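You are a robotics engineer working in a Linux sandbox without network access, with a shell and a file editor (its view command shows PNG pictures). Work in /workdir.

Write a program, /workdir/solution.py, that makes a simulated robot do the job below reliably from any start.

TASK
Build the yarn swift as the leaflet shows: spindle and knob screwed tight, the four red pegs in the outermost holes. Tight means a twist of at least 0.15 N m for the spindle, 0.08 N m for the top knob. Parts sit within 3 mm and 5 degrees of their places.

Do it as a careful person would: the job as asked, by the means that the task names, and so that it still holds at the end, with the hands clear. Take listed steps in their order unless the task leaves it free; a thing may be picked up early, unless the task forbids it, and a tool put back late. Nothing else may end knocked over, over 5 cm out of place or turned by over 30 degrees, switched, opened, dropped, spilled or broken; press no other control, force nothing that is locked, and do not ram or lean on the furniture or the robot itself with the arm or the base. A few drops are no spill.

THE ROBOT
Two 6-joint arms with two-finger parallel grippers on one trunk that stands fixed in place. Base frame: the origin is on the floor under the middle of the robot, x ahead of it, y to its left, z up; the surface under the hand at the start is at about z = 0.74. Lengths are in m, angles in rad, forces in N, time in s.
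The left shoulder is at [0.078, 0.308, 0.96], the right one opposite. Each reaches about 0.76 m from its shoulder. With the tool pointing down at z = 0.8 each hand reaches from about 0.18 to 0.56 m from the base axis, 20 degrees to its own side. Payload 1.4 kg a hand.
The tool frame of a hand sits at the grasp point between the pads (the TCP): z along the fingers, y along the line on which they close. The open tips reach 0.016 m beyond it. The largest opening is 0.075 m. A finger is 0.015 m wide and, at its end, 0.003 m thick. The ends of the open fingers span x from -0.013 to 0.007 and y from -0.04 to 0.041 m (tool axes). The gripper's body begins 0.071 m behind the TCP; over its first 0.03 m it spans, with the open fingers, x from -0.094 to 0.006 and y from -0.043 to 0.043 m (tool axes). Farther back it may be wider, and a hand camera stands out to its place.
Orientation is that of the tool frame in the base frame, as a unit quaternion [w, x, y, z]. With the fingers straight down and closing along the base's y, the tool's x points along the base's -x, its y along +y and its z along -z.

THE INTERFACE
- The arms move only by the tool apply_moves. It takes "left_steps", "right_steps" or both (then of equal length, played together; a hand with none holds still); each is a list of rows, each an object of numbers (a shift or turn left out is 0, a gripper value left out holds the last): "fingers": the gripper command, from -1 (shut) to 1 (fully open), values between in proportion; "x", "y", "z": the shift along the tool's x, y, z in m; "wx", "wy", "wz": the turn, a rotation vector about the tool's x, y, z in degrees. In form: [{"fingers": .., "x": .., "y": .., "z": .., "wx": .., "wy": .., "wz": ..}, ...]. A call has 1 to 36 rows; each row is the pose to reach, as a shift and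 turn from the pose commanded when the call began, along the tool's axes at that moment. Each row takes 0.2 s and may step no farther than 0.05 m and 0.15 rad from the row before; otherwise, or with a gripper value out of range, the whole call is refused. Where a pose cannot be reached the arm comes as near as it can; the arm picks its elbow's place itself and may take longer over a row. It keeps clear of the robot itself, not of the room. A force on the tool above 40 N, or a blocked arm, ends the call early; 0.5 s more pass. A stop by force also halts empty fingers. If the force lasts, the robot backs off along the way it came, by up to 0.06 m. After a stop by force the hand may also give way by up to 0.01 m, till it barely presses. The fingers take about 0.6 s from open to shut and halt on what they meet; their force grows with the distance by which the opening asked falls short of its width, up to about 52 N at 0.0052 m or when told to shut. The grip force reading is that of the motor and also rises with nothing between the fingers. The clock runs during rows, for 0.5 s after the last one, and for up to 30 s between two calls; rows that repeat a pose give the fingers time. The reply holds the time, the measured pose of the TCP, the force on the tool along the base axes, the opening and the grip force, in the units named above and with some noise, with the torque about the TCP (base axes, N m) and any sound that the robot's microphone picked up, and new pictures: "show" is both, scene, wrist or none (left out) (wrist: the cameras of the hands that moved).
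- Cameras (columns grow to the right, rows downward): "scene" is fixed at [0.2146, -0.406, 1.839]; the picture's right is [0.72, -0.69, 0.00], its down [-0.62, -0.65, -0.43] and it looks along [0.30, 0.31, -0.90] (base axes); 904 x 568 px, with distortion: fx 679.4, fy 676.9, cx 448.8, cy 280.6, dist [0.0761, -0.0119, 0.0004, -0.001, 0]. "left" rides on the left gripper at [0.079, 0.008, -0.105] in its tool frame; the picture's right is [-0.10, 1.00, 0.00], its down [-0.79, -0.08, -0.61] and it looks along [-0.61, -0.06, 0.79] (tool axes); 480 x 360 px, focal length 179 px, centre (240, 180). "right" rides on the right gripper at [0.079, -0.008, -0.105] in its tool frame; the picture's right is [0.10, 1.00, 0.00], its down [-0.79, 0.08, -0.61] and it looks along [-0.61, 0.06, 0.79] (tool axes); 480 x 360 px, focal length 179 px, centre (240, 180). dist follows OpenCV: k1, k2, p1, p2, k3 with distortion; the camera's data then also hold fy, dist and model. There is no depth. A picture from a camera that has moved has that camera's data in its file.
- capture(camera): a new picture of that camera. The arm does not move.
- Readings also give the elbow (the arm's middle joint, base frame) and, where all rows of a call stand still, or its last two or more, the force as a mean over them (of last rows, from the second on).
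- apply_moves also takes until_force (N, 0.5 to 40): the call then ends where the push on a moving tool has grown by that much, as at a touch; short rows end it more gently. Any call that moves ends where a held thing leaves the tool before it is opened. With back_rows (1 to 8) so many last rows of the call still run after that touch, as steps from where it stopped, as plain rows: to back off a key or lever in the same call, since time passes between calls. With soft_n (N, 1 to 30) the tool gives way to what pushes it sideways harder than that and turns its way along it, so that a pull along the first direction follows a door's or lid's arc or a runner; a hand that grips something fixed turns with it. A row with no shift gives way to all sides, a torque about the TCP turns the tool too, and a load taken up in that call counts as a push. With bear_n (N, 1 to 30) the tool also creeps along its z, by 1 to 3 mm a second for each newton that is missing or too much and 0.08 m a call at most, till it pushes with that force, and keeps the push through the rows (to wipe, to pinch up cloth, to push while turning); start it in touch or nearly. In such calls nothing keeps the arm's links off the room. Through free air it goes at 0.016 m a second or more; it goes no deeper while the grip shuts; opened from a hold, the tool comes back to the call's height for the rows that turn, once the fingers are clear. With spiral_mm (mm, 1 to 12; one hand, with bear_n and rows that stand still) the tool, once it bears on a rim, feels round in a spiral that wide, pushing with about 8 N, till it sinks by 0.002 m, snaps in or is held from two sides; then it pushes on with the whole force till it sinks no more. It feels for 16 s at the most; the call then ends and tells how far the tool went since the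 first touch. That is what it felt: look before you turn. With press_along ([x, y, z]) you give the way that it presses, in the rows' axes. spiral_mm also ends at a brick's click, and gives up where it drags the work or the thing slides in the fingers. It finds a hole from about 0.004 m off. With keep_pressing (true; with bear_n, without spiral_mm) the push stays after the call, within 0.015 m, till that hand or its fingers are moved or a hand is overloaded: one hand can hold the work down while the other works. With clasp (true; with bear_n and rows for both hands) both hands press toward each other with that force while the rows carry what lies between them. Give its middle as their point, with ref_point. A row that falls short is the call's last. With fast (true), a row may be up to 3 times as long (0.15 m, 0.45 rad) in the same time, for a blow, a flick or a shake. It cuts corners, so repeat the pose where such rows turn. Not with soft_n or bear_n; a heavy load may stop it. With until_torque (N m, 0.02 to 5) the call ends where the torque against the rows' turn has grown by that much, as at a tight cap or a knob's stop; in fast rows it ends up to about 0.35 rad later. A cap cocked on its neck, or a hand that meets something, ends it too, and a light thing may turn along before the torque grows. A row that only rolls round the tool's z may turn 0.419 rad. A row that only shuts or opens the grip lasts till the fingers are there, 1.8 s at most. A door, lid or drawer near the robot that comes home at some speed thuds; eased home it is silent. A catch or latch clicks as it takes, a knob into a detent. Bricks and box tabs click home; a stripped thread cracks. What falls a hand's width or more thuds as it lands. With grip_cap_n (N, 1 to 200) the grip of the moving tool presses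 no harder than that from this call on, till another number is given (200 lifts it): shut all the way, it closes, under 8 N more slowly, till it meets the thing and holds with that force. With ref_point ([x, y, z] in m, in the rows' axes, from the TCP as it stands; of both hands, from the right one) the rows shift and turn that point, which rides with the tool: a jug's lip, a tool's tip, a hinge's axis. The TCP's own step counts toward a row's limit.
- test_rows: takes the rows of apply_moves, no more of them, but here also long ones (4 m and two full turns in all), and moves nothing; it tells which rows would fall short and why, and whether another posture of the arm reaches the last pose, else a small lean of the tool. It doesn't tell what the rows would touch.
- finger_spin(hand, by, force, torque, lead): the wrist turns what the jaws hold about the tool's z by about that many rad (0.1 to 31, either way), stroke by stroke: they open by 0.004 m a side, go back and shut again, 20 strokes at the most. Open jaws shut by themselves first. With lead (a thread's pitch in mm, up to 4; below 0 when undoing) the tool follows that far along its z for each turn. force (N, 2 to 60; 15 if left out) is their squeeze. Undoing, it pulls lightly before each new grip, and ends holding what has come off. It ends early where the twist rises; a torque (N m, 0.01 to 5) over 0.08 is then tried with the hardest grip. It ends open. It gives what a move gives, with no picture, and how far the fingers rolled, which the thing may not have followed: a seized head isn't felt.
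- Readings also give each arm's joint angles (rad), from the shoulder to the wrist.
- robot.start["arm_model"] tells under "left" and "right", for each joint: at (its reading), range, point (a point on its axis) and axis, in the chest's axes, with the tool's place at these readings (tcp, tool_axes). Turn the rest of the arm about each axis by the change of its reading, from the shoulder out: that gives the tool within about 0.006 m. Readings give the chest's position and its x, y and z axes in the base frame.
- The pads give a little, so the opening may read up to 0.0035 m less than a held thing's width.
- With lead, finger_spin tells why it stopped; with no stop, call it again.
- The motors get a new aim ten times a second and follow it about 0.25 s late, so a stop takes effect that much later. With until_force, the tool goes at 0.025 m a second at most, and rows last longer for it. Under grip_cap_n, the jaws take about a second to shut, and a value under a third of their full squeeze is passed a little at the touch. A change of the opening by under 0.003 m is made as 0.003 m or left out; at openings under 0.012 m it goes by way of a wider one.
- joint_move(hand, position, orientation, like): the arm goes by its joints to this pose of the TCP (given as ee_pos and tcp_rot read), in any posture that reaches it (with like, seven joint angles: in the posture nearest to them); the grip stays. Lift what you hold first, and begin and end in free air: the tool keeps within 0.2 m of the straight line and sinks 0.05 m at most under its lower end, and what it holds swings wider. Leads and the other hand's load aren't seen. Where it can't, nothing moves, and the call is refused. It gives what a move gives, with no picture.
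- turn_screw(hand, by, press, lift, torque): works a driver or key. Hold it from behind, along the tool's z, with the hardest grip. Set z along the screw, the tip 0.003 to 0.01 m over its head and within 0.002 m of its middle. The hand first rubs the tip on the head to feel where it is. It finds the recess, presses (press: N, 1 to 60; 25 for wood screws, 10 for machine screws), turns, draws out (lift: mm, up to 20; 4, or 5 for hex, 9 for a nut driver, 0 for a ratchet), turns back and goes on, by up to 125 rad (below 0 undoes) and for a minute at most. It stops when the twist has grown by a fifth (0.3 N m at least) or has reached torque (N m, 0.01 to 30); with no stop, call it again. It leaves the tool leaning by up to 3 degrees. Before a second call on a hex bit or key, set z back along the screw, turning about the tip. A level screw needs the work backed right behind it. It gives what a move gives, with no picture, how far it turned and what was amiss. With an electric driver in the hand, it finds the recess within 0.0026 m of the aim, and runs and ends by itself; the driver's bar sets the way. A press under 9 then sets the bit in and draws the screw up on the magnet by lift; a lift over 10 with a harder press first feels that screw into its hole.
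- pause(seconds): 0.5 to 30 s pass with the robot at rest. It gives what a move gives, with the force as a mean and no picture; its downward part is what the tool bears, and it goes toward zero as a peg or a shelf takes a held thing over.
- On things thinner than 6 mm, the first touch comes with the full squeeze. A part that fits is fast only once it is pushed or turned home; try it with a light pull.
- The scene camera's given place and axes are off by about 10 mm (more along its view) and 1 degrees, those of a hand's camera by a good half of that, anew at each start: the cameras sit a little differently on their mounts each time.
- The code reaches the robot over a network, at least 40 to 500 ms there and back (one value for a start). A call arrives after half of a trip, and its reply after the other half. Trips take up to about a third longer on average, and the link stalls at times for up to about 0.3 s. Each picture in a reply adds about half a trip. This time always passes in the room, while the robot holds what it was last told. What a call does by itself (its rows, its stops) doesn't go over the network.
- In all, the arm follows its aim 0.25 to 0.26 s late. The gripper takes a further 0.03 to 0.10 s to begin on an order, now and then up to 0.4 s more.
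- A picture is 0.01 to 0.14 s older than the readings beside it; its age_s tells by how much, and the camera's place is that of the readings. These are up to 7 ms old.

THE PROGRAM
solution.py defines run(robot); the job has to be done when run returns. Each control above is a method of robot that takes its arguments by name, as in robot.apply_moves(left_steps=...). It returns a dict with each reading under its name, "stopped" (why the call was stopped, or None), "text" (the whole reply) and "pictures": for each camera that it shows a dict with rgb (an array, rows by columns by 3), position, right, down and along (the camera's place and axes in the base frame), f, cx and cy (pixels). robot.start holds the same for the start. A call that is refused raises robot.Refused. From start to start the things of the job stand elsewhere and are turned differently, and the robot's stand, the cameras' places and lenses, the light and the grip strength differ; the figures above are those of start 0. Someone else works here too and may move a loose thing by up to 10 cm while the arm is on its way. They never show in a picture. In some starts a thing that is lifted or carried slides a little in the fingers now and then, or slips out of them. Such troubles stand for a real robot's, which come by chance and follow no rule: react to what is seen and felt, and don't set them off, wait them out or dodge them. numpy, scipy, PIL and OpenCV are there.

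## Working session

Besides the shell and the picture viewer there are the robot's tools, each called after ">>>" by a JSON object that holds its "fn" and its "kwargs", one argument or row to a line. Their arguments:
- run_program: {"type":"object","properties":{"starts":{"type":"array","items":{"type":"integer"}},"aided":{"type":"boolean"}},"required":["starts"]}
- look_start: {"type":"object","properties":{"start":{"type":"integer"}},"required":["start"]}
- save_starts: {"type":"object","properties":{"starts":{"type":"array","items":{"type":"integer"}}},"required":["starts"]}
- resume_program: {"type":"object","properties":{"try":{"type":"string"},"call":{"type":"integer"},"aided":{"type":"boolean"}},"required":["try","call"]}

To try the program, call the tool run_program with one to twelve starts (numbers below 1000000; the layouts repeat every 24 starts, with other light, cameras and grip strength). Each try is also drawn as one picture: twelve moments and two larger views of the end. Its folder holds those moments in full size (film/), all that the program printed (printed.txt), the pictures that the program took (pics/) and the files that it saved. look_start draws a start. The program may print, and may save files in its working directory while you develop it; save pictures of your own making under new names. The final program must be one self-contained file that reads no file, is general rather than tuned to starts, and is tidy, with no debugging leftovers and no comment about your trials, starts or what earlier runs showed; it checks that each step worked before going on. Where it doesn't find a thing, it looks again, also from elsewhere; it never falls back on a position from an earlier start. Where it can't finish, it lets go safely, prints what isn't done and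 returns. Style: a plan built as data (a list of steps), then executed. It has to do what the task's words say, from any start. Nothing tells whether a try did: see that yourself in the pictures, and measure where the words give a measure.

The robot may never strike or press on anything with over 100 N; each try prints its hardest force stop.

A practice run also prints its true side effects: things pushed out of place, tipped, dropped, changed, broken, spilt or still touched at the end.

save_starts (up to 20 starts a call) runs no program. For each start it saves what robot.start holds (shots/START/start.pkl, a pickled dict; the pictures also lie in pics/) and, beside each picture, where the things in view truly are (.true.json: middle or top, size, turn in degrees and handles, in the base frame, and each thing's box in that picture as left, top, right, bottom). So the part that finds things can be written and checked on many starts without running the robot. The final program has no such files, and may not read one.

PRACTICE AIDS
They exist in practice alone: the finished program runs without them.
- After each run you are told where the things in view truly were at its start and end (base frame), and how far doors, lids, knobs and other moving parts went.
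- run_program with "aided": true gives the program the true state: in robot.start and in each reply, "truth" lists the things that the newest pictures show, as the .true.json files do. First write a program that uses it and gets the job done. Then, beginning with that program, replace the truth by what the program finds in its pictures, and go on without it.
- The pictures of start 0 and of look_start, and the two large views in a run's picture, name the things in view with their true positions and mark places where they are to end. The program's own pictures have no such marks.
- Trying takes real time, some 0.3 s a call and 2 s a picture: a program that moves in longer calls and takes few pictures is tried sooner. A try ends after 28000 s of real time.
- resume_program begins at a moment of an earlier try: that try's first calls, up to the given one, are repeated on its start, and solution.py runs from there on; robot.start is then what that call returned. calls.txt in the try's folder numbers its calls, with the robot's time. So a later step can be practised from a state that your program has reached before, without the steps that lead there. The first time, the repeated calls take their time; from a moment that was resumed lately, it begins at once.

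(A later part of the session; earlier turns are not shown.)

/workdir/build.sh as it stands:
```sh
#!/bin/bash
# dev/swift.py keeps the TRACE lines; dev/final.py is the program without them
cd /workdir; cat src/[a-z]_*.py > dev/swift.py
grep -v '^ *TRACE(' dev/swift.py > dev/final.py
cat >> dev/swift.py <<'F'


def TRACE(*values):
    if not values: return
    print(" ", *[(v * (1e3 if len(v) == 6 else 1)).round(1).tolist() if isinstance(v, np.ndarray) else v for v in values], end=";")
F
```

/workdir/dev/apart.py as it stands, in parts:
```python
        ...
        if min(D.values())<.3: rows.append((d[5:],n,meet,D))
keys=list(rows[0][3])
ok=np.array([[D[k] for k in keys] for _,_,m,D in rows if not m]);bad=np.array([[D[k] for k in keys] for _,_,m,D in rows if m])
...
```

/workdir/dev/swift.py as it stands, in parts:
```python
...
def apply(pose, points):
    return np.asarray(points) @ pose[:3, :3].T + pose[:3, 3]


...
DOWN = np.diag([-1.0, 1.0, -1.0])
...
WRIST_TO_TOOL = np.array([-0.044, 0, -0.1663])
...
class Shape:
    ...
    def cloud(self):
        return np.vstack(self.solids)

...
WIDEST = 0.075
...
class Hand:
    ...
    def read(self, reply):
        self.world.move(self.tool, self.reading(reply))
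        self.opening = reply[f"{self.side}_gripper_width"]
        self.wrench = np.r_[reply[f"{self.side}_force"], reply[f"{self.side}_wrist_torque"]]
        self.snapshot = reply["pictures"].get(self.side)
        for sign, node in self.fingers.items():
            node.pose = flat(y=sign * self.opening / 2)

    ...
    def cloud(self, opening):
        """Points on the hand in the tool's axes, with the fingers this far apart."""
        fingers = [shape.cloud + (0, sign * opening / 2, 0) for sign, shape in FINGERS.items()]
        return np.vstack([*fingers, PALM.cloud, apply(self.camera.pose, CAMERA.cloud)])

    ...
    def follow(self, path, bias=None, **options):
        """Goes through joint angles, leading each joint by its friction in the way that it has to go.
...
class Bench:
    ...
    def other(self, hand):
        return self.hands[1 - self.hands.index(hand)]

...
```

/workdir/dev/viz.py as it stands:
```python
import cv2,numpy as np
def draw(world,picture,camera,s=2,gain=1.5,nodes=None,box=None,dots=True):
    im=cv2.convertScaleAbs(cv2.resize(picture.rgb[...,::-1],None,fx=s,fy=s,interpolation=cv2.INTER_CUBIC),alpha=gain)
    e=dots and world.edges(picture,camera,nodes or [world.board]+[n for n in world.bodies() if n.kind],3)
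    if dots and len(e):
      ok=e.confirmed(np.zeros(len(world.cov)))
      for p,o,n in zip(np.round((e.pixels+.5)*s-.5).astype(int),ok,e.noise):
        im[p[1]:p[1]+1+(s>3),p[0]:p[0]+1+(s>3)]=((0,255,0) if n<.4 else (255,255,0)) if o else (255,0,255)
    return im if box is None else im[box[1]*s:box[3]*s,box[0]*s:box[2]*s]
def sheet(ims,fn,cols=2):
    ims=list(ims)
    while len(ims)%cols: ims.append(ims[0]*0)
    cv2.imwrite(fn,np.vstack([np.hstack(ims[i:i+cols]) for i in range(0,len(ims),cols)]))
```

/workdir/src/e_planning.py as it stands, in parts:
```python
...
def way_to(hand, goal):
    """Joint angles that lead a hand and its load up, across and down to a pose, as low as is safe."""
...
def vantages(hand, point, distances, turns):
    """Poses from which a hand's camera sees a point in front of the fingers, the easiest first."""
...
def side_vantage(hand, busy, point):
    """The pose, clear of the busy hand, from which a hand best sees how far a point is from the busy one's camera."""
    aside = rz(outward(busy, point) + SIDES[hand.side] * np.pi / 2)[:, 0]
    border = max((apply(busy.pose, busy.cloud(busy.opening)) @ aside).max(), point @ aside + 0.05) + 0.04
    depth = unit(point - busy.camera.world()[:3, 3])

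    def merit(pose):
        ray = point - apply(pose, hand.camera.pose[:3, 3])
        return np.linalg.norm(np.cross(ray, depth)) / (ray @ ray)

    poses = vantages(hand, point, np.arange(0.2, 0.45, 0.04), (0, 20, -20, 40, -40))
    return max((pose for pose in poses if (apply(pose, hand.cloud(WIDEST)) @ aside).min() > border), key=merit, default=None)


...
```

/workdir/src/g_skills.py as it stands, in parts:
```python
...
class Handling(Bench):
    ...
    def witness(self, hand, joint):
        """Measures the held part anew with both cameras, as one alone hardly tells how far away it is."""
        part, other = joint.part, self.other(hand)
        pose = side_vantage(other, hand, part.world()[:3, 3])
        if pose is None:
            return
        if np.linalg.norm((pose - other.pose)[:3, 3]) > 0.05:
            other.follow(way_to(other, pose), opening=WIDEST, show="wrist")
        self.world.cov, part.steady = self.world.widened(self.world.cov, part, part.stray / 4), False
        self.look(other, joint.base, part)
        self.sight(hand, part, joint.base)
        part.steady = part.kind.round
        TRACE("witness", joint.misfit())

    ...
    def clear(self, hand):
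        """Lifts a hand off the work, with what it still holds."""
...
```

```bash
cd /workdir && sed -i "s/^keys=list/rows=[r for r in rows if r[2] or r[0]!='043_start63']\nkeys=list/" dev/apart.py && python3 dev/apart.py | head -9; cat src/c_vision.py
```

```text
[('043_start63', 382), ('043_start63', 387), ('043_start63', 406), ('043_start63', 411)]
('w1', 'w1') ok min 0.246 bad [0.181 0.18  0.183 0.18 ]
('w1', 'w2') ok min 0.212 bad [0.173 0.172 0.176 0.17 ]
('w1', 'body') ok min 0.160 bad [0.223 0.223 0.225 0.219]
('w1', 'cam') ok min 0.281 bad [0.26  0.257 0.262 0.256]
('w2', 'w1') ok min 0.207 bad [0.199 0.199 0.2   0.201]
('w2', 'w2') ok min 0.208 bad [0.162 0.163 0.164 0.163]
('w2', 'body') ok min 0.150 bad [0.187 0.188 0.189 0.185]
('w2', 'tcp') ok min 0.142 bad [0.242 0.242 0.244 0.239]
# ---------------------------------------------------------------------------------------------
# Pictures
# ---------------------------------------------------------------------------------------------

RANDOM = np.random.default_rng(0)


def colour(rgb):
    """Brightness, warmth and greenness, on the scale of COLOURS."""
    red, green, blue = np.moveaxis(np.log(np.maximum(rgb, 0) + 8), -1, 0)
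    return np.stack([(red + green + blue) / 3, red - blue, 1.2 * (2 * green - red - blue)], -1)


def ramp(values, low, high):
    return np.clip((values - low) / (high - low), 0, 1)


def lookup(image, pixels, method=cv2.INTER_LINEAR):
    pixels = pixels.astype(np.float32)
    return cv2.remap(image, pixels[..., 0], pixels[..., 1], method, borderMode=cv2.BORDER_REPLICATE)


class Picture:
    def __init__(self, data):
        self.rgb = data["rgb"].astype(np.float32)
        self.light = self.rgb ** 2 / 255
        self.focal = data["f"]
        self.centre = np.array([data["cx"], data["cy"]]) - 0.5
        self.size = np.array(self.rgb.shape[1::-1])

    def project(self, points):
        return points[..., :2] / np.maximum(points[..., 2:], 1e-6) * self.focal + self.centre

    def rays(self, pixels):
        return np.c_[(pixels - self.centre) / self.focal, np.ones(len(pixels))]

    def holds(self, pixels, border=5):
        return ((pixels > border) & (pixels < self.size - 1 - border)).all(-1)

    @cached_property
    def colours(self):
        """The colour of each pixel, with the tint of the grey things taken out."""
        colours = colour(cv2.GaussianBlur(self.rgb, (0, 0), 1.0))
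        tint = np.array([-0.07, 0.02])
        for _ in range(3):
            tint = np.median(colours[(abs(colours[..., 1:] - tint) < [0.3, 0.2]).all(-1)][:, 1:], 0)
        return (colours - np.r_[0, tint]).astype(np.float32)

    def likeness(self, material):
        """How much each pixel looks like the material, and whether it tells at all."""
        bright, warm, green = np.moveaxis(self.colours, -1, 0)
        wood, tells = ramp(warm, 0.25, 0.45), np.ones_like(warm)
        if material == TABLE:
            return ramp(green, 0.12, 0.3) * (1 - wood), 1 - wood
        if material == BRASS:
            return ramp(warm, 0.4, 0.7) * ramp(green, 0.25, 0.45), tells
        if material == WHITE:
            return bright / 0.8, 1 - wood
        if material == BLACK:
            return np.minimum(warm, 0.1) * 2 - bright / 0.8, 1 - wood
        return wood * ramp(green, 0.6, 0.4), tells


@dataclass
class Edges:
    """Points on the predicted edges in a picture, and the real edges found across each."""
    owner: np.ndarray
    along: np.ndarray       # the point's x in the frame of its owner
    mark: np.ndarray        # whether its edge runs across that x, so that it fixes a bar lengthwise
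    crease: np.ndarray      # whether it lies between two faces of its owner
    pixels: np.ndarray
    normals: np.ndarray
    slopes: np.ndarray      # how far each state of the filter shifts the point, in pixels
    noise: np.ndarray
    weight: np.ndarray
    places: np.ndarray      # half-pixel steps across the edge, refined at the real edges
    strength: np.ndarray

    def __len__(self):
        return len(self.owner)

    def __getitem__(self, chosen):
        return Edges(*(values[chosen] for values in vars(self).values()))

    def nearest(self, shift, blur):
        """The place of the best real edge near each shifted point, and how well it fits."""
        fit = self.strength * np.exp(-0.5 * ((self.places - shift[:, None]) / blur) ** 2)
        best = np.arange(len(self)), fit.argmax(1)
        return self.places[best], fit[best]

    def confirmed(self, step):
        return self.nearest(self.slopes @ step, 0.4 + self.noise[:, None])[1] > 0.35

    def search(self, cov, start):
        """The likely change of the state that lays most points on real edges, and their number."""
        root = np.linalg.cholesky(cov + 1e-14 * np.eye(len(cov)))
        effect = self.slopes @ root
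        basis = root @ np.linalg.eigh(effect.T @ effect)[1][:, -7:]
        effect, shift = self.slopes @ basis, self.slopes @ start
        span = self.places.shape[1]
        steps = (np.arange(span) - span // 2) / 2
        rows = np.arange(len(self)) * (span + 2)
        best, mean, scatter = np.zeros(7), np.zeros(7), 1.5 * np.eye(7)
        first = np.clip(np.sqrt((effect ** 2).sum(1).mean()) / 2, 0.6, 4)
        for blur in np.geomspace(first, 0.6, int(3 + 2.5 * first)):
            kernel = np.exp(-0.5 * ((steps[:, None] - steps) / blur) ** 2)
            table = np.pad(np.minimum(self.strength @ kernel, 1), ((0, 0), (1, 1))).ravel()
            trials = np.vstack([0 * best, best, RANDOM.multivariate_normal(mean, scatter, 250)])
            columns = np.clip(2 * (shift + trials @ effect.T) + span // 2 + 1.5, 0, span + 1).astype(int)
            scores = table[rows + columns].sum(1) - 0.5 * (trials ** 2).sum(1)
            elite = trials[np.argsort(-scores)[:25]]
            scatter = 0.25 * scatter + 0.75 * (elite - mean).T @ (elite - mean) / len(elite)
            best, mean = elite[0], elite.mean(0)
        step, _ = self.solve(cov, -start, start + basis @ best)
        return step, self.nearest(self.slopes @ step, 0.25 + self.noise[:, None])[1].sum()

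    def solve(self, cov, gone, step):
        """A robust Kalman update from step on, for a state that lies by gone off its prior mean."""
        for blur in (1.0, 0.7, 0.5, 0.4):
            places, fit = self.nearest(self.slopes @ step, blur + self.noise[:, None])
            weighted = self.slopes.T * (self.weight * fit)
            after = np.linalg.solve(np.eye(len(cov)) + cov @ weighted @ self.slopes, cov)
            step = after @ (weighted @ (places + self.slopes @ gone)) - gone
        return step, (after + after.T) / 2


def scan(picture, pixels, normals, materials, sides, reach):
    """Looks across predicted edges for real ones with the right change of colour."""
    steps = np.arange(-2 * reach - 5, 2 * reach + 6) / 2
    grid = pixels[:, None] + steps[:, None] * normals[:, None]
    along = (normals[:, ::-1] * [1, -1])[:, None]
    light = sum(lookup(picture.light, grid + k * along, cv2.INTER_CUBIC) for k in (-1, 0, 1)) / 3
    pairs = (light[:, 1:] + light[:, :-1]) / 2
    rise = np.linalg.norm(pairs[:, 5:-2] - pairs[:, 2:-5], axis=2)
    before, here, after = rise[:, :-2], rise[:, 1:-1], rise[:, 2:]
    places = steps[5:-5] + np.clip((before - after) / np.minimum(before - 2 * here + after, -1e-6), -1, 1) / 4
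    shades = colour(np.sqrt(255 * np.maximum(pairs, 0)))
    change = shades[:, 9:] - shades[:, :-9]
    expected = COLOURS[materials[1]] - COLOURS[materials[0]]
    expected[:, 0] -= sides[1] * 1.0 - sides[0]
    hue = (expected[:, 1:] ** 2).sum(1, keepdims=True)
    by_hue = ramp((change[..., 1:] * expected[:, None, 1:]).sum(2) / np.maximum(hue, 1e-6), 0.15, 0.4)
    by_shade = ramp(change[..., 0] * np.sign(expected[:, :1]), 0.08, 0.3)
    by_any = ramp(np.linalg.norm(change, axis=2), 0.15, 0.5)
    loose = np.isin(materials, (UNKNOWN, STEEL, WHITE)).any(0)
    plain = np.isin(materials, (HOLE, GRIPPER)).any(0) | (hue[:, 0] < 0.1)
    strength = np.select([(loose | plain & (abs(expected[:, 0]) < 0.35))[:, None], plain[:, None]],
                         [by_any, by_shade], by_hue)
    strongest = cv2.dilate(here, np.ones((1, 9)))
    return places, strength * ((here >= before) & (here > after)) * ramp(here / (strongest + 1e-6), 0.4, 0.9)


# ---------------------------------------------------------------------------------------------
# The estimate of the world
# ---------------------------------------------------------------------------------------------

class Node:
    """A frame with a pose in its parent. Its error, a twist in its own axes, is part of the filter."""

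    def __init__(self, name, parent, pose, shape=None, kind=None):
        self.name, self.parent, self.pose, self.kind = name, parent, pose, kind
        self.shape = kind.shape if kind else shape
        self.states = None
        self.stray = None       # how it may get displaced unnoticed, as a covariance
        self.play = None        # how far it may wander from one picture to the next, as standard deviations
        self.steady = False     # whether pictures serve only to tell that it has not strayed
        self.known = True

    def world(self):
        return self.parent.world() @ self.pose if self.parent else self.pose

    def under(self, node):
        return self is node or self.parent is not None and self.parent.under(node)

    def found(self):
        return self.known and (self.parent is None or self.parent.found())

    def motions(self):
        return adjoint(self.world())

    def correct(self, step):
        self.pose = self.pose @ nudge(step)


class Tool(Node):
    """A tool frame at the end of joints whose readings are off by a lasting and a passing error."""
    OFFSETS = np.array([0.012, 0.01, 0.01, 0.04, 0.035, 0.035])
    WOBBLE = np.array([0.004, 0.003, 0.003, 0.005, 0.004, 0.004])

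    def __init__(self, side, parent, angles):
        super().__init__(side, parent, None, PALM)
        self.angles, self.errors = angles, np.zeros(12)
        self.errors[3] = 0.05
        self.correct(0)

    def offsets(self):
        return self.errors[:6] + self.errors[6:]

    def motions(self):
        return np.tile(adjoint(self.parent.world()) @ self.screws, 2)

    def correct(self, step):
        self.errors = self.errors + step
        self.pose, self.screws = forward(self.name, self.angles + self.offsets())


class Sighting:
    """The edge points of a thing that a picture should show, and those of them that it does."""

    def __init__(self, edges, hits):
        self.edges, self.hits, self.count = edges, hits, len(hits)
        self.share = hits.mean() if self.count else 0.0
        self.score = self.count * (2 * self.share - 1)

    def __getitem__(self, chosen):
        return Sighting(self.edges[chosen], self.hits[chosen])

    @property
    def marks(self):
        return self[self.edges.mark]

    @property
    def merit(self):
        return self.score + 2 * self.marks.score

    def missing(self, kind):
        """Whether so little of the thing shows that it cannot be there. Bright steel never shows well."""
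        return self.count >= 20 and self.share < (0.25 if kind.material == STEEL else 0.4)

    def convincing(self, kind):
        return self.count >= 25 and self.share > (0.4 if kind.material == STEEL else 0.65)


class World:
    """Where everything is, in the frame of the work board: the origin lies in the middle of its top."""

    def __init__(self):
        self.nodes, self.cov = [], np.zeros((0, 0))
        self.board = self.add(Node("board", None, np.eye(4), BOARD))
        self.table = self.add(Node("table", self.board, np.eye(4), TABLE_TOP))
        self.holders = [self.add(Node(name, self.board, *holder)) for name, holder in HOLDERS.items()]
        self.trunk = self.add(Node("trunk", None, flat(-0.43, -0.06, -0.748)), spread(60, 100, 3, 0.1, 0.1, 2.5))

    def add(self, node, sigmas=None):
        self.nodes.append(node)
        if sigmas is not None:
            node.states = slice(len(self.cov), len(self.cov) + len(sigmas))
            self.cov = np.pad(self.cov, (0, len(sigmas)))
            self.loosen(node, sigmas)
        return node

    def bodies(self):
        return [node for node in self.nodes if node.shape and node.found()]

    def memory(self):
        return self.cov.copy(), [dict(vars(node)) for node in self.nodes]

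    def recall(self, memory):
        self.cov = memory[0].copy()
        for node, state in zip(self.nodes, memory[1]):
            vars(node).update(state)

    def jacobian(self, node):
        """The twist of a node for each state of the filter."""
        result = np.zeros((6, len(self.cov)))
        while node:
            if node.states:
                result[:, node.states] = node.motions()
            node = node.parent
        return result

    def correct(self, step):
        for node in self.nodes:
            if node.states:
                node.correct(step[node.states])

    def widened(self, cov, node, extra):
        cov = cov.copy()
        cov[node.states, node.states] += extra
        return cov

    def loosen(self, node, sigmas):
        self.cov = self.widened(self.cov, node, np.diag(sigmas ** 2))

    def reset(self, node, parent, pose, sigmas):
        """Forgets what was known of a node and puts it somewhere anew."""
        node.parent, node.pose, node.known, node.steady, node.play = parent, pose, True, False, None
        self.cov[node.states] = self.cov[:, node.states] = 0
        self.loosen(node, sigmas)

    def reparent(self, node, parent):
        """Lets a node move with another parent from now on."""
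        change = np.eye(len(self.cov))
        change[node.states] = adjoint(inv(node.world())) @ (self.jacobian(node) - self.jacobian(parent))
        self.cov = change @ self.cov @ change.T
        node.parent, node.pose, node.steady, node.play = parent, inv(parent.world()) @ node.world(), False, None

    def relative(self, node, other, axes):
        """The twist of node against other, in the frame axes, for each state of the filter."""
        return adjoint(inv(axes)) @ (self.jacobian(node) - self.jacobian(other))

    def inform(self, slopes, misses, sigmas):
        """A Kalman update with something that is known apart from the pictures."""
        gain = np.linalg.solve(slopes @ self.cov @ slopes.T + np.diag(np.square(sigmas)), slopes @ self.cov).T
        self.correct(gain @ misses)
        self.cov = self.cov - gain @ slopes @ self.cov

    def move(self, tool, angles):
        """Takes new joint readings; the passing errors change the more, the farther the arm went."""
        passing = slice(tool.states.start + 6, tool.states.stop)
        kept = np.exp(-abs(angles - tool.angles).max() / 0.25)
        self.cov[passing] *= kept
        self.cov[:, passing] *= kept
        self.cov[passing, passing] += np.diag(tool.WOBBLE ** 2 * (1.2 - kept ** 2))
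        tool.angles = angles
        tool.correct(np.r_[np.zeros(6), (kept - 1) * tool.errors[6:]])

    def cast(self, view, rays, bodies):
        """What the rays of a camera at view meet first: depth, material, normal and the node's number."""
        depth, material = np.full(len(rays), np.inf), np.zeros(len(rays), int)
        normal, owner = np.zeros(rays.shape), np.full(len(rays), -1)
        for node in bodies:
            pose = node.world()
            seen = inv(view) @ pose
            corners = apply(seen, node.shape.corners)
            bounds = corners[:, :2] / np.maximum(corners[:, 2:], 1e-4)
            near = np.flatnonzero(((rays[:, :2] >= bounds.min(0)) & (rays[:, :2] <= bounds.max(0))).all(1))
            if len(near) and corners[:, 2].max() > 0:
                found = node.shape.cast(inv(seen)[:3, 3], rays[near] @ seen[:3, :3])
                first = found[0] < depth[near]
                hit = near[first]
                depth[hit], material[hit], owner[hit] = found[0][first], found[1][first], self.nodes.index(node)
                normal[hit] = found[2][first] @ pose[:3, :3].T
        return depth, material, normal, owner

    def outlines(self, picture, view, nodes):
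        """Evenly spaced points on the edges of the nodes that fall into the picture."""
        rows = [np.zeros((0, 9))]
        for node in nodes:
            seen = inv(view) @ node.world()
            own, steps, lines = node.shape.edges(inv(seen)[:3, 3])
            points = apply(seen, own)
            pixels = picture.project(points)
            mark = abs(unit(steps)[:, 0]) < 0.9
            steps = picture.project(points + steps @ seen[:3, :3].T) - pixels
            spacing = 6 if node is self.board else 1.5 if node.shape.corners.max() < 0.1 else 3
            passed = np.cumsum(np.minimum(np.linalg.norm(steps, axis=1) / spacing, 1)).astype(int)
            kept = (np.diff(passed, prepend=0) > 0) & picture.holds(pixels) & (points[:, 2] > 0.02)
            number = self.nodes.index(node)
            rows.append(np.c_[points, unit(steps[:, ::-1]) * [-1, 1], own[:, 0], mark, 0 * lines + number,
                              lines + 1000 * number][kept])
        rows = np.vstack(rows)
        return rows[:, :3], rows[:, 3:5], rows[:, 5], rows[:, 6] > 0, *rows[:, 7:].astype(int).T

    def edges(self, picture, camera, nodes, reach=10):
        """The edges of the nodes that the camera should see, matched with the picture."""
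        view = camera.world()
        points, normals, along, mark, owner, lines = self.outlines(picture, view, nodes)
        pixels = picture.project(points)
        rays = picture.rays(np.vstack([pixels + k * normals for k in (-2.6, -0.5, 0, 0.5, 2.6)]))
        depth, material, facing, met = (values.reshape(5, len(points), *values.shape[1:])
                                        for values in self.cast(view, rays, self.bodies()))
        own, side = met == owner, facing[..., 2] < 0.6
        alike = (material[:, None] == material) & ((facing[:, None] * facing).sum(-1) > 0.5 * np.isfinite(depth) - 0.01)
        crowded = ~(alike[0, 1] & alike[3, 4])
        border = material[1] != material[3]
        fringe = border & (own[[1, 3]] & side[[1, 3]] & own[[0, 4]] & ~side[[0, 4]]).any(0)
        grounded = border & (own[[0, 4]] & side[[0, 4]] & (depth[[4, 0]] < depth[2] + 0.008)).any(0)
        outline = (own | (depth > points[:, 2] - 0.005)).all(0) & (material[0] != material[4]) & ~fringe
        crease = own.all(0) & ~border & ~crowded & (material[0] != BRASS)
        kept = (depth[2] > points[:, 2] - MM) & own[[1, 3]].any(0) & ~alike[1, 3] & (outline | crease)
        if not kept.any():
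            return Edges(owner[kept], along[kept], mark[kept], crease[kept], *np.zeros((2, 0, 2)), np.zeros((0, len(self.cov))),
                         *np.zeros((2, 0)), *np.zeros((2, 0, 1)))
        noise = np.where(crowded | grounded | (material == STEEL).any(0), 0.55, 0.25)[kept]
        points, pixels, normals, along, mark, crease, owner, lines = (
            values[kept] for values in (points, pixels, normals, along, mark, crease, owner, lines))
        material, sides = material[[0, 4]][:, kept], side[[0, 4]][:, kept]
        noise[owner == self.nodes.index(self.board)] = 0.6
        _, line, counts = np.unique(lines, return_inverse=True, return_counts=True)
        pull = np.c_[normals, -(normals * points[:, :2]).sum(1) / points[:, 2]] * picture.focal / points[:, 2:]
        pull, slopes = np.c_[pull, np.cross(points, pull)], np.zeros((len(points), len(self.cov)))
        for number in np.unique(owner):
            slopes[owner == number] = pull[owner == number] @ self.relative(self.nodes[number], camera, view)
        return Edges(owner, along, mark, crease, pixels, normals, slopes, noise, 1 / (noise ** 2 * (1 + 0.12 * counts[line])),
                     *scan(picture, pixels, normals, material, sides, reach))

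    def locate(self, picture, camera, nodes):
        """Brings the camera's pose near enough to the truth that single edges can be told apart."""
        def agreement():
            edges = self.edges(picture, camera, nodes)
            return edges.confirmed(edges.search(self.cov, np.zeros(len(self.cov)))[0]).mean() if len(edges) > 60 else 1

        before, memory = agreement(), self.memory()
        for sigma in (0.004, 0.012, 0.03) if before < 0.7 else ():
            self.loosen(camera.parent, np.repeat([0, sigma], 6))
            self.adjust(picture, camera, nodes, self.cov, (30, 12))
            if agreement() > max(before + 0.15, 0.65):
                return
            self.recall(memory)

    def observe(self, picture, camera, focus=()):
        """Corrects the estimate with a picture, and tells how well each part in it was seen."""
        nodes = [self.board, *self.holders] + [node for node in self.bodies() if node.kind]
        for node in nodes:
            if node.play is not None:
                self.loosen(node, node.play)
        self.locate(picture, camera, [node for node in nodes if node.under(self.board)])
        edges = self.edges(picture, camera, nodes)
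        prior, strayed = self.cov, set()
        step = still = np.zeros(len(prior))

        def members(node, apart):
            inner = [other for other in apart if other.under(node) and other is not node]
            return np.isin(edges.owner, [number for number, other in enumerate(self.nodes)
                                         if other.under(node) and not any(map(other.under, inner))])

        used = members(self.board, focus)
        if used.any():
            step, _ = edges[used].search(prior, step)
        step, cov = edges[used].solve(prior, still, step)
        movable = [node for node in nodes if node in focus or node.stray is not None]
        for node in sorted(movable, key=lambda node: not any(map(node.under, focus))):
            chosen = members(node, movable)
            part = edges[chosen]
            if len(part) < 10 or used[chosen].all() and (len(part) < 30 or part.confirmed(step).mean() > 0.6):
                continue
            near, score = part.search(cov, step)
            if node.stray is not None:
                wider, better = part.search(self.widened(cov, node, node.stray), near)
                if better > score + 3 + 0.1 * len(part) and part.confirmed(wider).mean() > 0.5:
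                    prior, near = self.widened(prior, node, node.stray), wider
                    strayed.add(node)
            if node in strayed or not node.steady:
                used |= chosen
                step, cov = edges[used].solve(prior, still, near)
        self.correct(step)
        if len(edges) and abs(edges.slopes @ step).max() > 1:
            edges = self.edges(picture, camera, nodes, reach=3)
            idle = [number for number, node in enumerate(self.nodes) if node.steady and node not in strayed]
            step, cov = edges[~np.isin(edges.owner, idle)].solve(prior, step, still)
            self.correct(step)
        self.cov = cov
        TRACE(*["STRAYED " + node.name for node in strayed])
        return Sighting(edges, edges.confirmed(step))[~edges.crease]

    def of(self, sighting, node):
        """The share of a sighting that belongs to a node and to what sits on it."""
        return sighting[np.isin(sighting.edges.owner, [number for number, other in enumerate(self.nodes) if other.under(node)])]

    def adjust(self, picture, camera, nodes, cov, reaches):
        """Fits the edges of some nodes alone, from afar; returns the covariance after it."""
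        gone = step = np.zeros(len(cov))
        for reach in reaches:
            edges = self.edges(picture, camera, nodes, reach)
            if len(edges) < 10:
                return cov, Sighting(edges, np.zeros(len(edges)))
            step = edges.search(cov * (reach / reaches[0]) ** 2, 0 * step)[0] if reach > 3 else 0 * step
            step, after = edges.solve(cov, gone, step)
            self.correct(step)
            gone = gone + step
        return after, Sighting(edges, edges.confirmed(step))

    def register(self, picture, camera):
        """Lays the board's outline on the border between the felt and the table, from any first guess."""
        view = camera.world()
        pixels = RANDOM.uniform(0, picture.size - 1, (4000, 2))
        green, tells = (lookup(image, pixels[None])[0] for image in picture.likeness(TABLE))
        rays = picture.rays(pixels)
        free = np.isinf(self.cast(view, rays, [node for node in self.bodies() if not node.under(self.board)])[0])
        kept = free & (tells > 0.9) & (rays @ view[2, :3] < -0.45)
        rays, green = rays[kept], green[kept]
        slopes = self.relative(camera, self.board, view)
        prior = slopes @ self.cov @ slopes.T
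        mean, scatter = np.zeros(6), prior
        for soft in np.geomspace(0.02, 0.002, 16):
            trials = RANDOM.multivariate_normal(mean, scatter, 300)
            eyes = apply(view, trials[:, :3])[:, :, None]
            aims = view[:3, :3] @ Rotation.from_rotvec(trials[:, 3:]).as_matrix() @ rays.T
            spots = eyes - aims * eyes[:, 2:] / np.minimum(aims[:, 2:], -0.05)
            beyond = np.maximum(abs(spots[:, 0]) - BOARD_X, abs(spots[:, 1]) - BOARD_Y)
            inside = ramp(beyond, soft, -soft)
            scores = (inside * (0.5 - 2 * green) - (1 - inside) * (1 - green) * ramp(beyond, 0.04, 0.025)).sum(1)
            elite = trials[np.argsort((trials @ np.linalg.inv(prior) * trials).sum(1) - scores)[:30]]
            scatter = 0.3 * scatter + 0.7 * (elite - mean).T @ (elite - mean) / len(elite)
            mean = elite.mean(0)
        self.inform(slopes, mean, spread(5, 5, 5, 0.8, 0.8, 0.8))
        self.cov, seen = self.adjust(picture, camera, [self.board], self.cov, (8, 3))
        return seen

    def lying(self, x, y, yaw=0.0):
        """The pose of a thing that rests at this place on the board, or on the table beside it."""
        beside = abs(x) > BOARD_X or abs(y) > BOARD_Y
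        return flat(x, y, -BOARD_THICKNESS * beside, yaw)

    def candidates(self, picture, camera, node):
        """Places on the board where a patch of the node's colour and size shows, the best first."""
        kind = node.kind
        cell = max(3, kind.length / 70) * MM
        xs, ys = np.arange(-0.215, 0.28, cell), np.arange(-0.56, 0.5, cell)
        grid = np.stack(np.meshgrid(xs, ys, [kind.level * MM], indexing="ij"), -1)[:, :, 0]
        pixels = picture.project(apply(inv(camera.world()), grid))
        shown = picture.holds(pixels, 1)
        others = [other for other in self.bodies() if other not in (node, self.board, self.table)]
        shown[shown] = np.isinf(self.cast(camera.world(), picture.rays(pixels[shown]), others)[0])
        like, tells = (lookup(image, pixels) for image in picture.likeness(kind.material))
        tells = tells * shown
        half = int((kind.length / 2 + 18) * MM / cell)
        u, v = np.mgrid[-half:half + 1, -half:half + 1] * cell / MM

        def mean(weights):
            kernel = (weights / weights.sum()).astype(np.float32)
            total, seen = (cv2.filter2D(image, -1, kernel, borderType=cv2.BORDER_CONSTANT) for image in (like * tells, tells))
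            return total / np.maximum(seen, 0.01), seen

        best, turn = np.zeros(shown.shape), np.zeros(shown.shape)
        for yaw in [0] if kind.round else np.arange(0, np.pi, 16 / kind.length):
            along, across = u * np.cos(yaw) + v * np.sin(yaw), v * np.cos(yaw) - u * np.sin(yaw)
            if kind.round:
                beyond, weight = np.hypot(u, v) - kind.width / 2, 1.0
                sectors = [np.cos(np.arctan2(v, u) - angle) > 0.7 for angle in np.arange(0, 360, 60) * DEG]
            else:
                beyond = np.maximum(abs(along) - kind.length / 2, abs(across) - kind.width / 2)
                weight, sectors = 1.0 + 4 * (abs(along) > kind.length / 2 - 15), [True]
            inner, seen = mean(weight * (beyond < -1))
            outer = np.sort([mean(weight * sector * (beyond > 3) * (beyond < 14))[0] for sector in sectors], 0)
            score = (inner - outer[len(outer) // 2:].mean(0)) * ramp(seen, 0.4, 0.75)
            turn[score > best], best = yaw, np.maximum(best, score)
        peaks = np.argwhere((best > 0.15) & (best == cv2.dilate(best, np.ones((11, 11)))))
        peaks = sorted(map(tuple, peaks), key=lambda peak: -best[peak])[:6]
        return [self.lying(*grid[peak][:2], turn[peak]) for peak in peaks]

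    def try_at(self, picture, camera, node, parent, pose, cov, shape=None):
        """Fits a node with what sits on it near a pose, and changes nothing; returns its pose and sighting."""
        memory = self.memory()
        node.parent, node.pose, node.known, node.shape = parent, pose, True, shape or node.shape
        nodes = [other for other in self.bodies() if other.under(node)]
        _, seen = self.adjust(picture, camera, nodes, self.widened(0 * self.cov, node, cov), (10, 5, 3))
        pose = node.pose
        self.recall(memory)
        return pose, seen

    def best_of(self, picture, camera, node, parent, poses, cov):
        """The best of the fits near several poses."""
        return max((self.try_at(picture, camera, node, parent, pose, cov) for pose in poses), key=lambda fit: fit[1].merit)
```

```bash
cd /workdir && python3 - <<'E'
import re
p='src/e_planning.py';s=open(p).read()
s=s.replace('''    poses = vantages(hand, point, np.arange(0.2, 0.45, 0.04), (0, 20, -20, 40, -40))
    return max((pose for pose in poses if (apply(pose, hand.cloud(WIDEST)) @ aside).min() > border), key=merit, default=None)
''','''    def clear(pose):
        wrists = apply(pose - busy.pose, -DOWN @ WRIST_TO_TOOL)
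        return np.linalg.norm(wrists) > 0.21 and (apply(pose, hand.cloud(WIDEST)) @ aside).min() > border

    poses = vantages(hand, point, np.arange(0.2, 0.45, 0.04), (0, 20, -20, 40, -40))
    return max(filter(clear, poses), key=merit, default=None)
''')
open(p,'w').write(s)
p='src/g_skills.py';s=open(p).read()
s=s.replace('''            other.follow(way_to(other, pose), opening=WIDEST, show="wrist")
''','''            with suppress(Trouble):
                other.follow(way_to(other, pose), opening=WIDEST, show="wrist")
''')
open(p,'w').write(s)
E
./build.sh; show(){ awk -v a="$2" -v n=$3 '$0~a{f=1} f&&n-->0' runs/043_start$1/trace.txt | cut -c1-330; echo ------; }; show 49 "== 11 " 14; show 54 "== 14 " 12; show 66 "== 17 " 12; show 52 "== 7 " 30; cat dev/show.py
```

```text
== 11 set the knob on the spindle @242 t=584
  carry right 0.88 False;   look[244] 0.86 knob 65 0.71
   look[245] 0.86 knob 81 0.69
   look[246] 0.76 knob 95 0.33
!! 11 @246 the knob is not where it was in fit>bring>take>reach>sight [([450, -255, 757], -90.0, 0)]

== 11 set the knob on the spindle @246 t=593
   look[250] 0.94
  found knob board [19.9, -255.2, 0.0];  carry right 0.88 False;   look[251] 0.87 knob 65 0.74
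   look[252] 0.84 knob 83 0.63
   look[253] 0.85 knob 97 0.67
   look[255] 0.91 knob 67 0.94 err[0, 0, 1]t0/1
   look[256] 0.79 studded foot 600 0.75 knob 68 0.65 err[1, 0, 0]t0/1
   look[257] 0.82 studded foot 620 0.81 knob 68 0.71 err[0, 1, -1]t0/1
------
== 14 put peg 1 into an outermost hole @316 t=902
  carry left 2.38 False;   look[317] 0.83 peg 1 60 0.18
!! 14 @317 the peg 1 is not where it was in peg>fit>bring>take>reach>sight []

== 14 put peg 1 into an outermost hole @317 t=907
   look[321] 0.96
  found peg 1 board [60.0, 270.0, 0.0];  carry left 1.33 False;   look[322] 0.96 peg 1 83 0.92
   look[323] 0.95 peg 1 97 0.96
   look[324] 0.92 peg 1 129 0.93
   look[326] 0.93 peg 1 92 0.86 err[1, 1, -1]t1/0
   look[327] 0.93 lower arm 128 0.99 peg 1 91 0.93 err[1, 0, -1]t0/1
   look[328] 0.81 lower arm 177 0.82 peg 1 48 0.96 err[0, 1, 0]t0/0
------
== 17 put peg 4 into an outermost hole @403 t=1069
  carry right 0.66 [-60.0, 30.0];   look[405] 0.44 peg 4 83 0.00
!! 17 @405 the peg 4 is not where it was in peg>fit>bring>take>reach>sight [([211, 126, 868], -140.0, 0), ([591, 126, 868], -110.0, 0), ([399, -64, 868], -130.0, 0)]

== 17 put peg 4 into an outermost hole @405 t=1075
   look[409] 0.99
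   look[410] 1.00
   look[411] 0.97
   look[412] 0.86
   look[413] 0.80
  found peg 4 board [130.0, 325.0, 0.0];  carry left 0.67 False;   look[415] 0.97 peg 4 69 0.87
   look[416] 0.97 peg 4 86 0.81
------
== 7 lay the upper arm into the lower one @210 t=560
  carry left 1.29 False;   look[211] 0.91 upper arm 174 1.00
   look[212] 0.97 upper arm 183 1.00
   look[213] 0.94 upper arm 125 1.00
   look[215] 0.96 upper arm 143 0.99 err[0, 0, 1]t0/0
   look[216] 0.91 lower arm 324 0.82 upper arm 116 1.00 err[1, 0, 0]t0/1
   look[217] 0.89 lower arm 307 0.79 upper arm 114 1.00 err[0, -1, 0]t0/0
  D;  27.9(2.0,-0.6);  D;  18.3(1.5,-1.6);  D;   look[221] 0.58 lower arm 305 0.19 upper arm 111 0.94 err[0, -1, 0]t2/1
!! 7 @221 the lower arm is not where it was in fit>bring>place>sink>sight [([439, 62, 827], -89.0, 7)]

== 7 lay the upper arm into the lower one @221 t=594
   look[224] 0.76
  found lower arm studded foot [52.5, 1.3, 68.4];  carry left 0.47 False;   look[225] 0.91 lower arm 321 0.82 upper arm 115 0.99 err[0, 0, 0]t0/0
   look[226] 0.90 lower arm 303 0.79 upper arm 113 1.00 err[0, 0, 0]t1/1
  D;  25.9(-0.6,-0.2);  D;  15.9(-0.8,0.4);  D;  5.7(-0.5,-0.1);  D;   look[231] 0.86 lower arm 301 0.75 upper arm 102 0.99 err[0, 0, 0]t0/0
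  -0.3(-0.4,-0.3);   look[234] 0.88 lower arm 459 0.85 upper arm 149 1.00
  left [0.3, 0.4, -0.3, -2.0, 0.4, -0.5] 149 1.0;
   truth [([439, 62, 825], 1.0, 0)] foot [([439, 62, 764], -90.0, 0)] studd [1, 0, -1] upper [1, 0, 0]

== 8 slide the swift to where its arms can swing @234 t=630
  steer [33.8, 37.6, -0.1, 0.8, 0.2, 4.3];   look[235] 0.92 upper arm 162 1.00
   look[236] 0.92 upper arm 153 0.99
   look[237] 0.96 upper arm 151 0.95
  drag [-37.6, 34.7, -0.0] -0.2;  drag [1.3, -0.3, -0.0] 0.5;   look[242] 0.91 studded foot 554 0.86 upper arm 159 0.92
  steer [2.8, -0.3, 0.0, -0.3, -0.1, -9.3];
   truth [([401, 93, 825], -89.0, 0)] foot [([402, 93, 764], -91.0, 0)] studd [-1, -1, 0] lower [0, -1, 1]

== 9 put the washer on @242 t=656
  carry right 1.33 False;   look[244] 0.90 washer 56 0.93
   look[245] 0.82 washer 53 0.89
------
"""show.py run n1 n2 ... [-s scale] [-b x0,y0,x1,y1]: replays observations and draws them"""
import sys,glob; sys.path.insert(0,'/workdir/dev')
from harness import *
from swift import *
from viz import *
import argparse
a=argparse.ArgumentParser();a.add_argument('run');a.add_argument('n',nargs='+',type=int);a.add_argument('-s',type=int,default=1);a.add_argument('-b');a.add_argument('-c',type=int,default=3);a.add_argument('-raw',action='store_true');a.add_argument('-pre',action='store_true');a.add_argument('-g',type=float,default=1.5);a=a.parse_args()
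d=glob.glob(f'/workdir/runs/{a.run}*')[0];ims=[]
have=sorted(int(f[-8:-4]) for f in glob.glob(d+'/obs/*.pkl'))
for n in a.n:
    n=min(have,key=lambda k:abs(k-n));W,pic,cam,focus=load(f'{d}/obs/{n:04d}.pkl')
    if not a.pre:
        seen=W.observe(pic,cam,focus);print(n,{k.name:(v.count,round(float(v.share),2)) for k in W.bodies() if k.kind and (v:=W.of(seen,k)).count>25})
    box=a.b and list(map(int,a.b.split(',')))
    im=draw(W,pic,cam,a.s,a.g,nodes=[W.table] if a.raw else [W.board,*W.holders]+[k for k in W.bodies() if k.kind],box=box,dots=not a.raw).copy()
    cv2.putText(im,str(n),(4,16),0,.55,(0,255,255),1);ims.append(im)
sheet(ims,'/workdir/tmp/w.png',min(a.c,len(ims)))
```

```bash
cd /workdir && python3 dev/show.py 043_start66 403 405 -c 2 && cp tmp/w.png tmp/w1.png && python3 dev/show.py 043_start54 316 317 -c 2 && python3 -c "
import cv2,numpy as np
cv2.imwrite('tmp/w.png',np.vstack([cv2.imread('tmp/w1.png'),cv2.imread('tmp/w.png')]))"; awk '/== 17 /{f=1} f' runs/043_start66/trace.txt | head -40 | cut -c1-250; grep -n "== 16 " -A6 runs/043_start66/trace.txt | cut -c1-200;  grep -n "== 13 " -A12 runs/043_start54/trace.txt | cut -c1-200
```

```text
403 {'studded foot': (192, 0.97), 'lower arm': (192, 0.97), 'upper arm': (192, 0.97), 'peg 3': (113, 0.96)}
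405 {'peg 4': (83, 0.0)}
316 {'studded foot': (582, 0.8), 'cross foot': (36, 1.0), 'lower arm': (419, 0.76), 'upper arm': (119, 0.63), 'knob': (64, 0.77)}
317 {'peg 1': (60, 0.18), 'peg 2': (39, 1.0), 'peg 3': (92, 0.85), 'peg 4': (87, 0.93)}
== 17 put peg 4 into an outermost hole @403 t=1069
  carry right 0.66 [-60.0, 30.0];   look[405] 0.44 peg 4 83 0.00
!! 17 @405 the peg 4 is not where it was in peg>fit>bring>take>reach>sight [([211, 126, 868], -140.0, 0), ([591, 126, 868], -110.0, 0), ([399, -64, 868], -130.0, 0)]

== 17 put peg 4 into an outermost hole @405 t=1075
   look[409] 0.99
   look[410] 1.00
   look[411] 0.97
   look[412] 0.86
   look[413] 0.80
  found peg 4 board [130.0, 325.0, 0.0];  carry left 0.67 False;   look[415] 0.97 peg 4 69 0.87
   look[416] 0.97 peg 4 86 0.81
   look[417] 0.97 peg 4 114 0.89
   look[419] 0.97 peg 4 66 0.83 err[1, 0, 1]t1/1
   look[420] 0.84 lower arm 365 0.82 peg 4 65 0.89 err[1, 0, 1]t1/1
   look[421] 0.95 lower arm 78 0.78 peg 4 48 1.00 err[1, 0, 1]t0/0
   look[422] 0.87 lower arm 361 0.82 peg 4 65 0.91 err[1, 0, 1]t0/1
  witness [0.3, 0.9, 39.4, 6.4, -14.2, 0.0];   look[423] 0.89 lower arm 370 0.87 peg 4 65 0.86 err[1, 1, 1]t0/1
  (0.0,0.9,16.5);  (-0.9,-1.6,16.0);  (-0.6,-0.1,17.2);  (1.5,-0.3,16.2);  (-0.9,-0.1,15.3);  (0.4,-0.3,17.8);  plunge -3.4 2.0N;  plunge -9.9 2.6N;   look[435] 0.86 lower arm 442 0.80 peg 4 82 0.94
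  left [0.3, -0.2, 1.7, -2.8, -20.1, -0.0] 82 0.94;
   truth [([401, 316, 868], -91.0, 0), ([211, 125, 868], -140.0, 0), ([591, 126, 868], -110.0, 0), ([401, -64, 868], -130.0, 0)] foot [([401, 125, 764], -93.0, 0)] studd [0, 1, 0] peg 4 [1, 1, 0]

== 18 turn the arms in line with the feet @435 t=1139
  steer [0.9, -0.1, 0.0, -2.2, 0.8, 46.3];   look[437] 0.90 upper arm 153 0.95
   look[438] 0.87 upper arm 120 0.98
   look[439] 0.86 upper arm 109 1.00
  drag [0.9, -1.3, 0.0] -2.6;  drag [0.5, -0.3, 0.0] -0.4;   look[444] 0.88 studded foot 636 0.85 upper arm 123 1.00
  steer [0.7, -0.1, 0.0, -2.1, 0.8, 27.7];
   truth [([401, 126, 825], -91.0, 0)] foot [([401, 125, 764], -93.0, 0)] studd [-1, 1, -1] lower [-1, 1, 0]

== 19 look the swift over @444 t=1163
   look[446] 0.90 peg 1 75 0.97
   look[447] 0.91 peg 2 87 0.99
   look[448] 0.91 peg 3 58 0.97
   look[449] 0.91 peg 4 51 0.90
   look[451] 0.92 peg 1 56 1.00
   look[452] 0.92 peg 2 0 0.00
   look[453] 0.92 peg 3 32 0.97
   look[454] 0.93 peg 4 85 0.98

186:== 16 put peg 3 into an outermost hole @385 t=1021
187-  carry left 2.07 False;   look[387] 0.97 peg 3 96 0.96
188-   look[388] 0.96 peg 3 112 0.92
189-   look[389] 0.84 peg 3 137 0.95
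190-   look[391] 0.95 peg 3 98 0.92 err[2, 0, 0]t0/0
191-   look[392] 0.96 upper arm 115 1.00 peg 3 99 0.93 err[1, -1, 0]t0/0
192-   look[393] 0.82 upper arm 139 0.97 peg 3 51 1.00 err[1, 0, 1]t0/0
149:== 13 slide the swift to where all its holes are in reach @316 t=902
150-  steer [0.8, 3.7, -0.0, -2.9, -0.6, -6.6];
151-   truth [([394, 115, 825], -92.0, 0)] foot [([393, 115, 764], -97.0, 0)] studd [1, 0, -1] lower [-1, -1, 0]
152-
153-== 14 put peg 1 into an outermost hole @316 t=902
154-  carry left 2.38 False;   look[317] 0.83 peg 1 60 0.18
155-!! 14 @317 the peg 1 is not where it was in peg>fit>bring>take>reach>sight []
156-
157-== 14 put peg 1 into an outermost hole @317 t=907
158-   look[321] 0.96
159-  found peg 1 board [60.0, 270.0, 0.0];  carry left 1.33 False;   look[322] 0.96 peg 1 83 0.92
160-   look[323] 0.95 peg 1 97 0.96
161-   look[324] 0.92 peg 1 129 0.93
```

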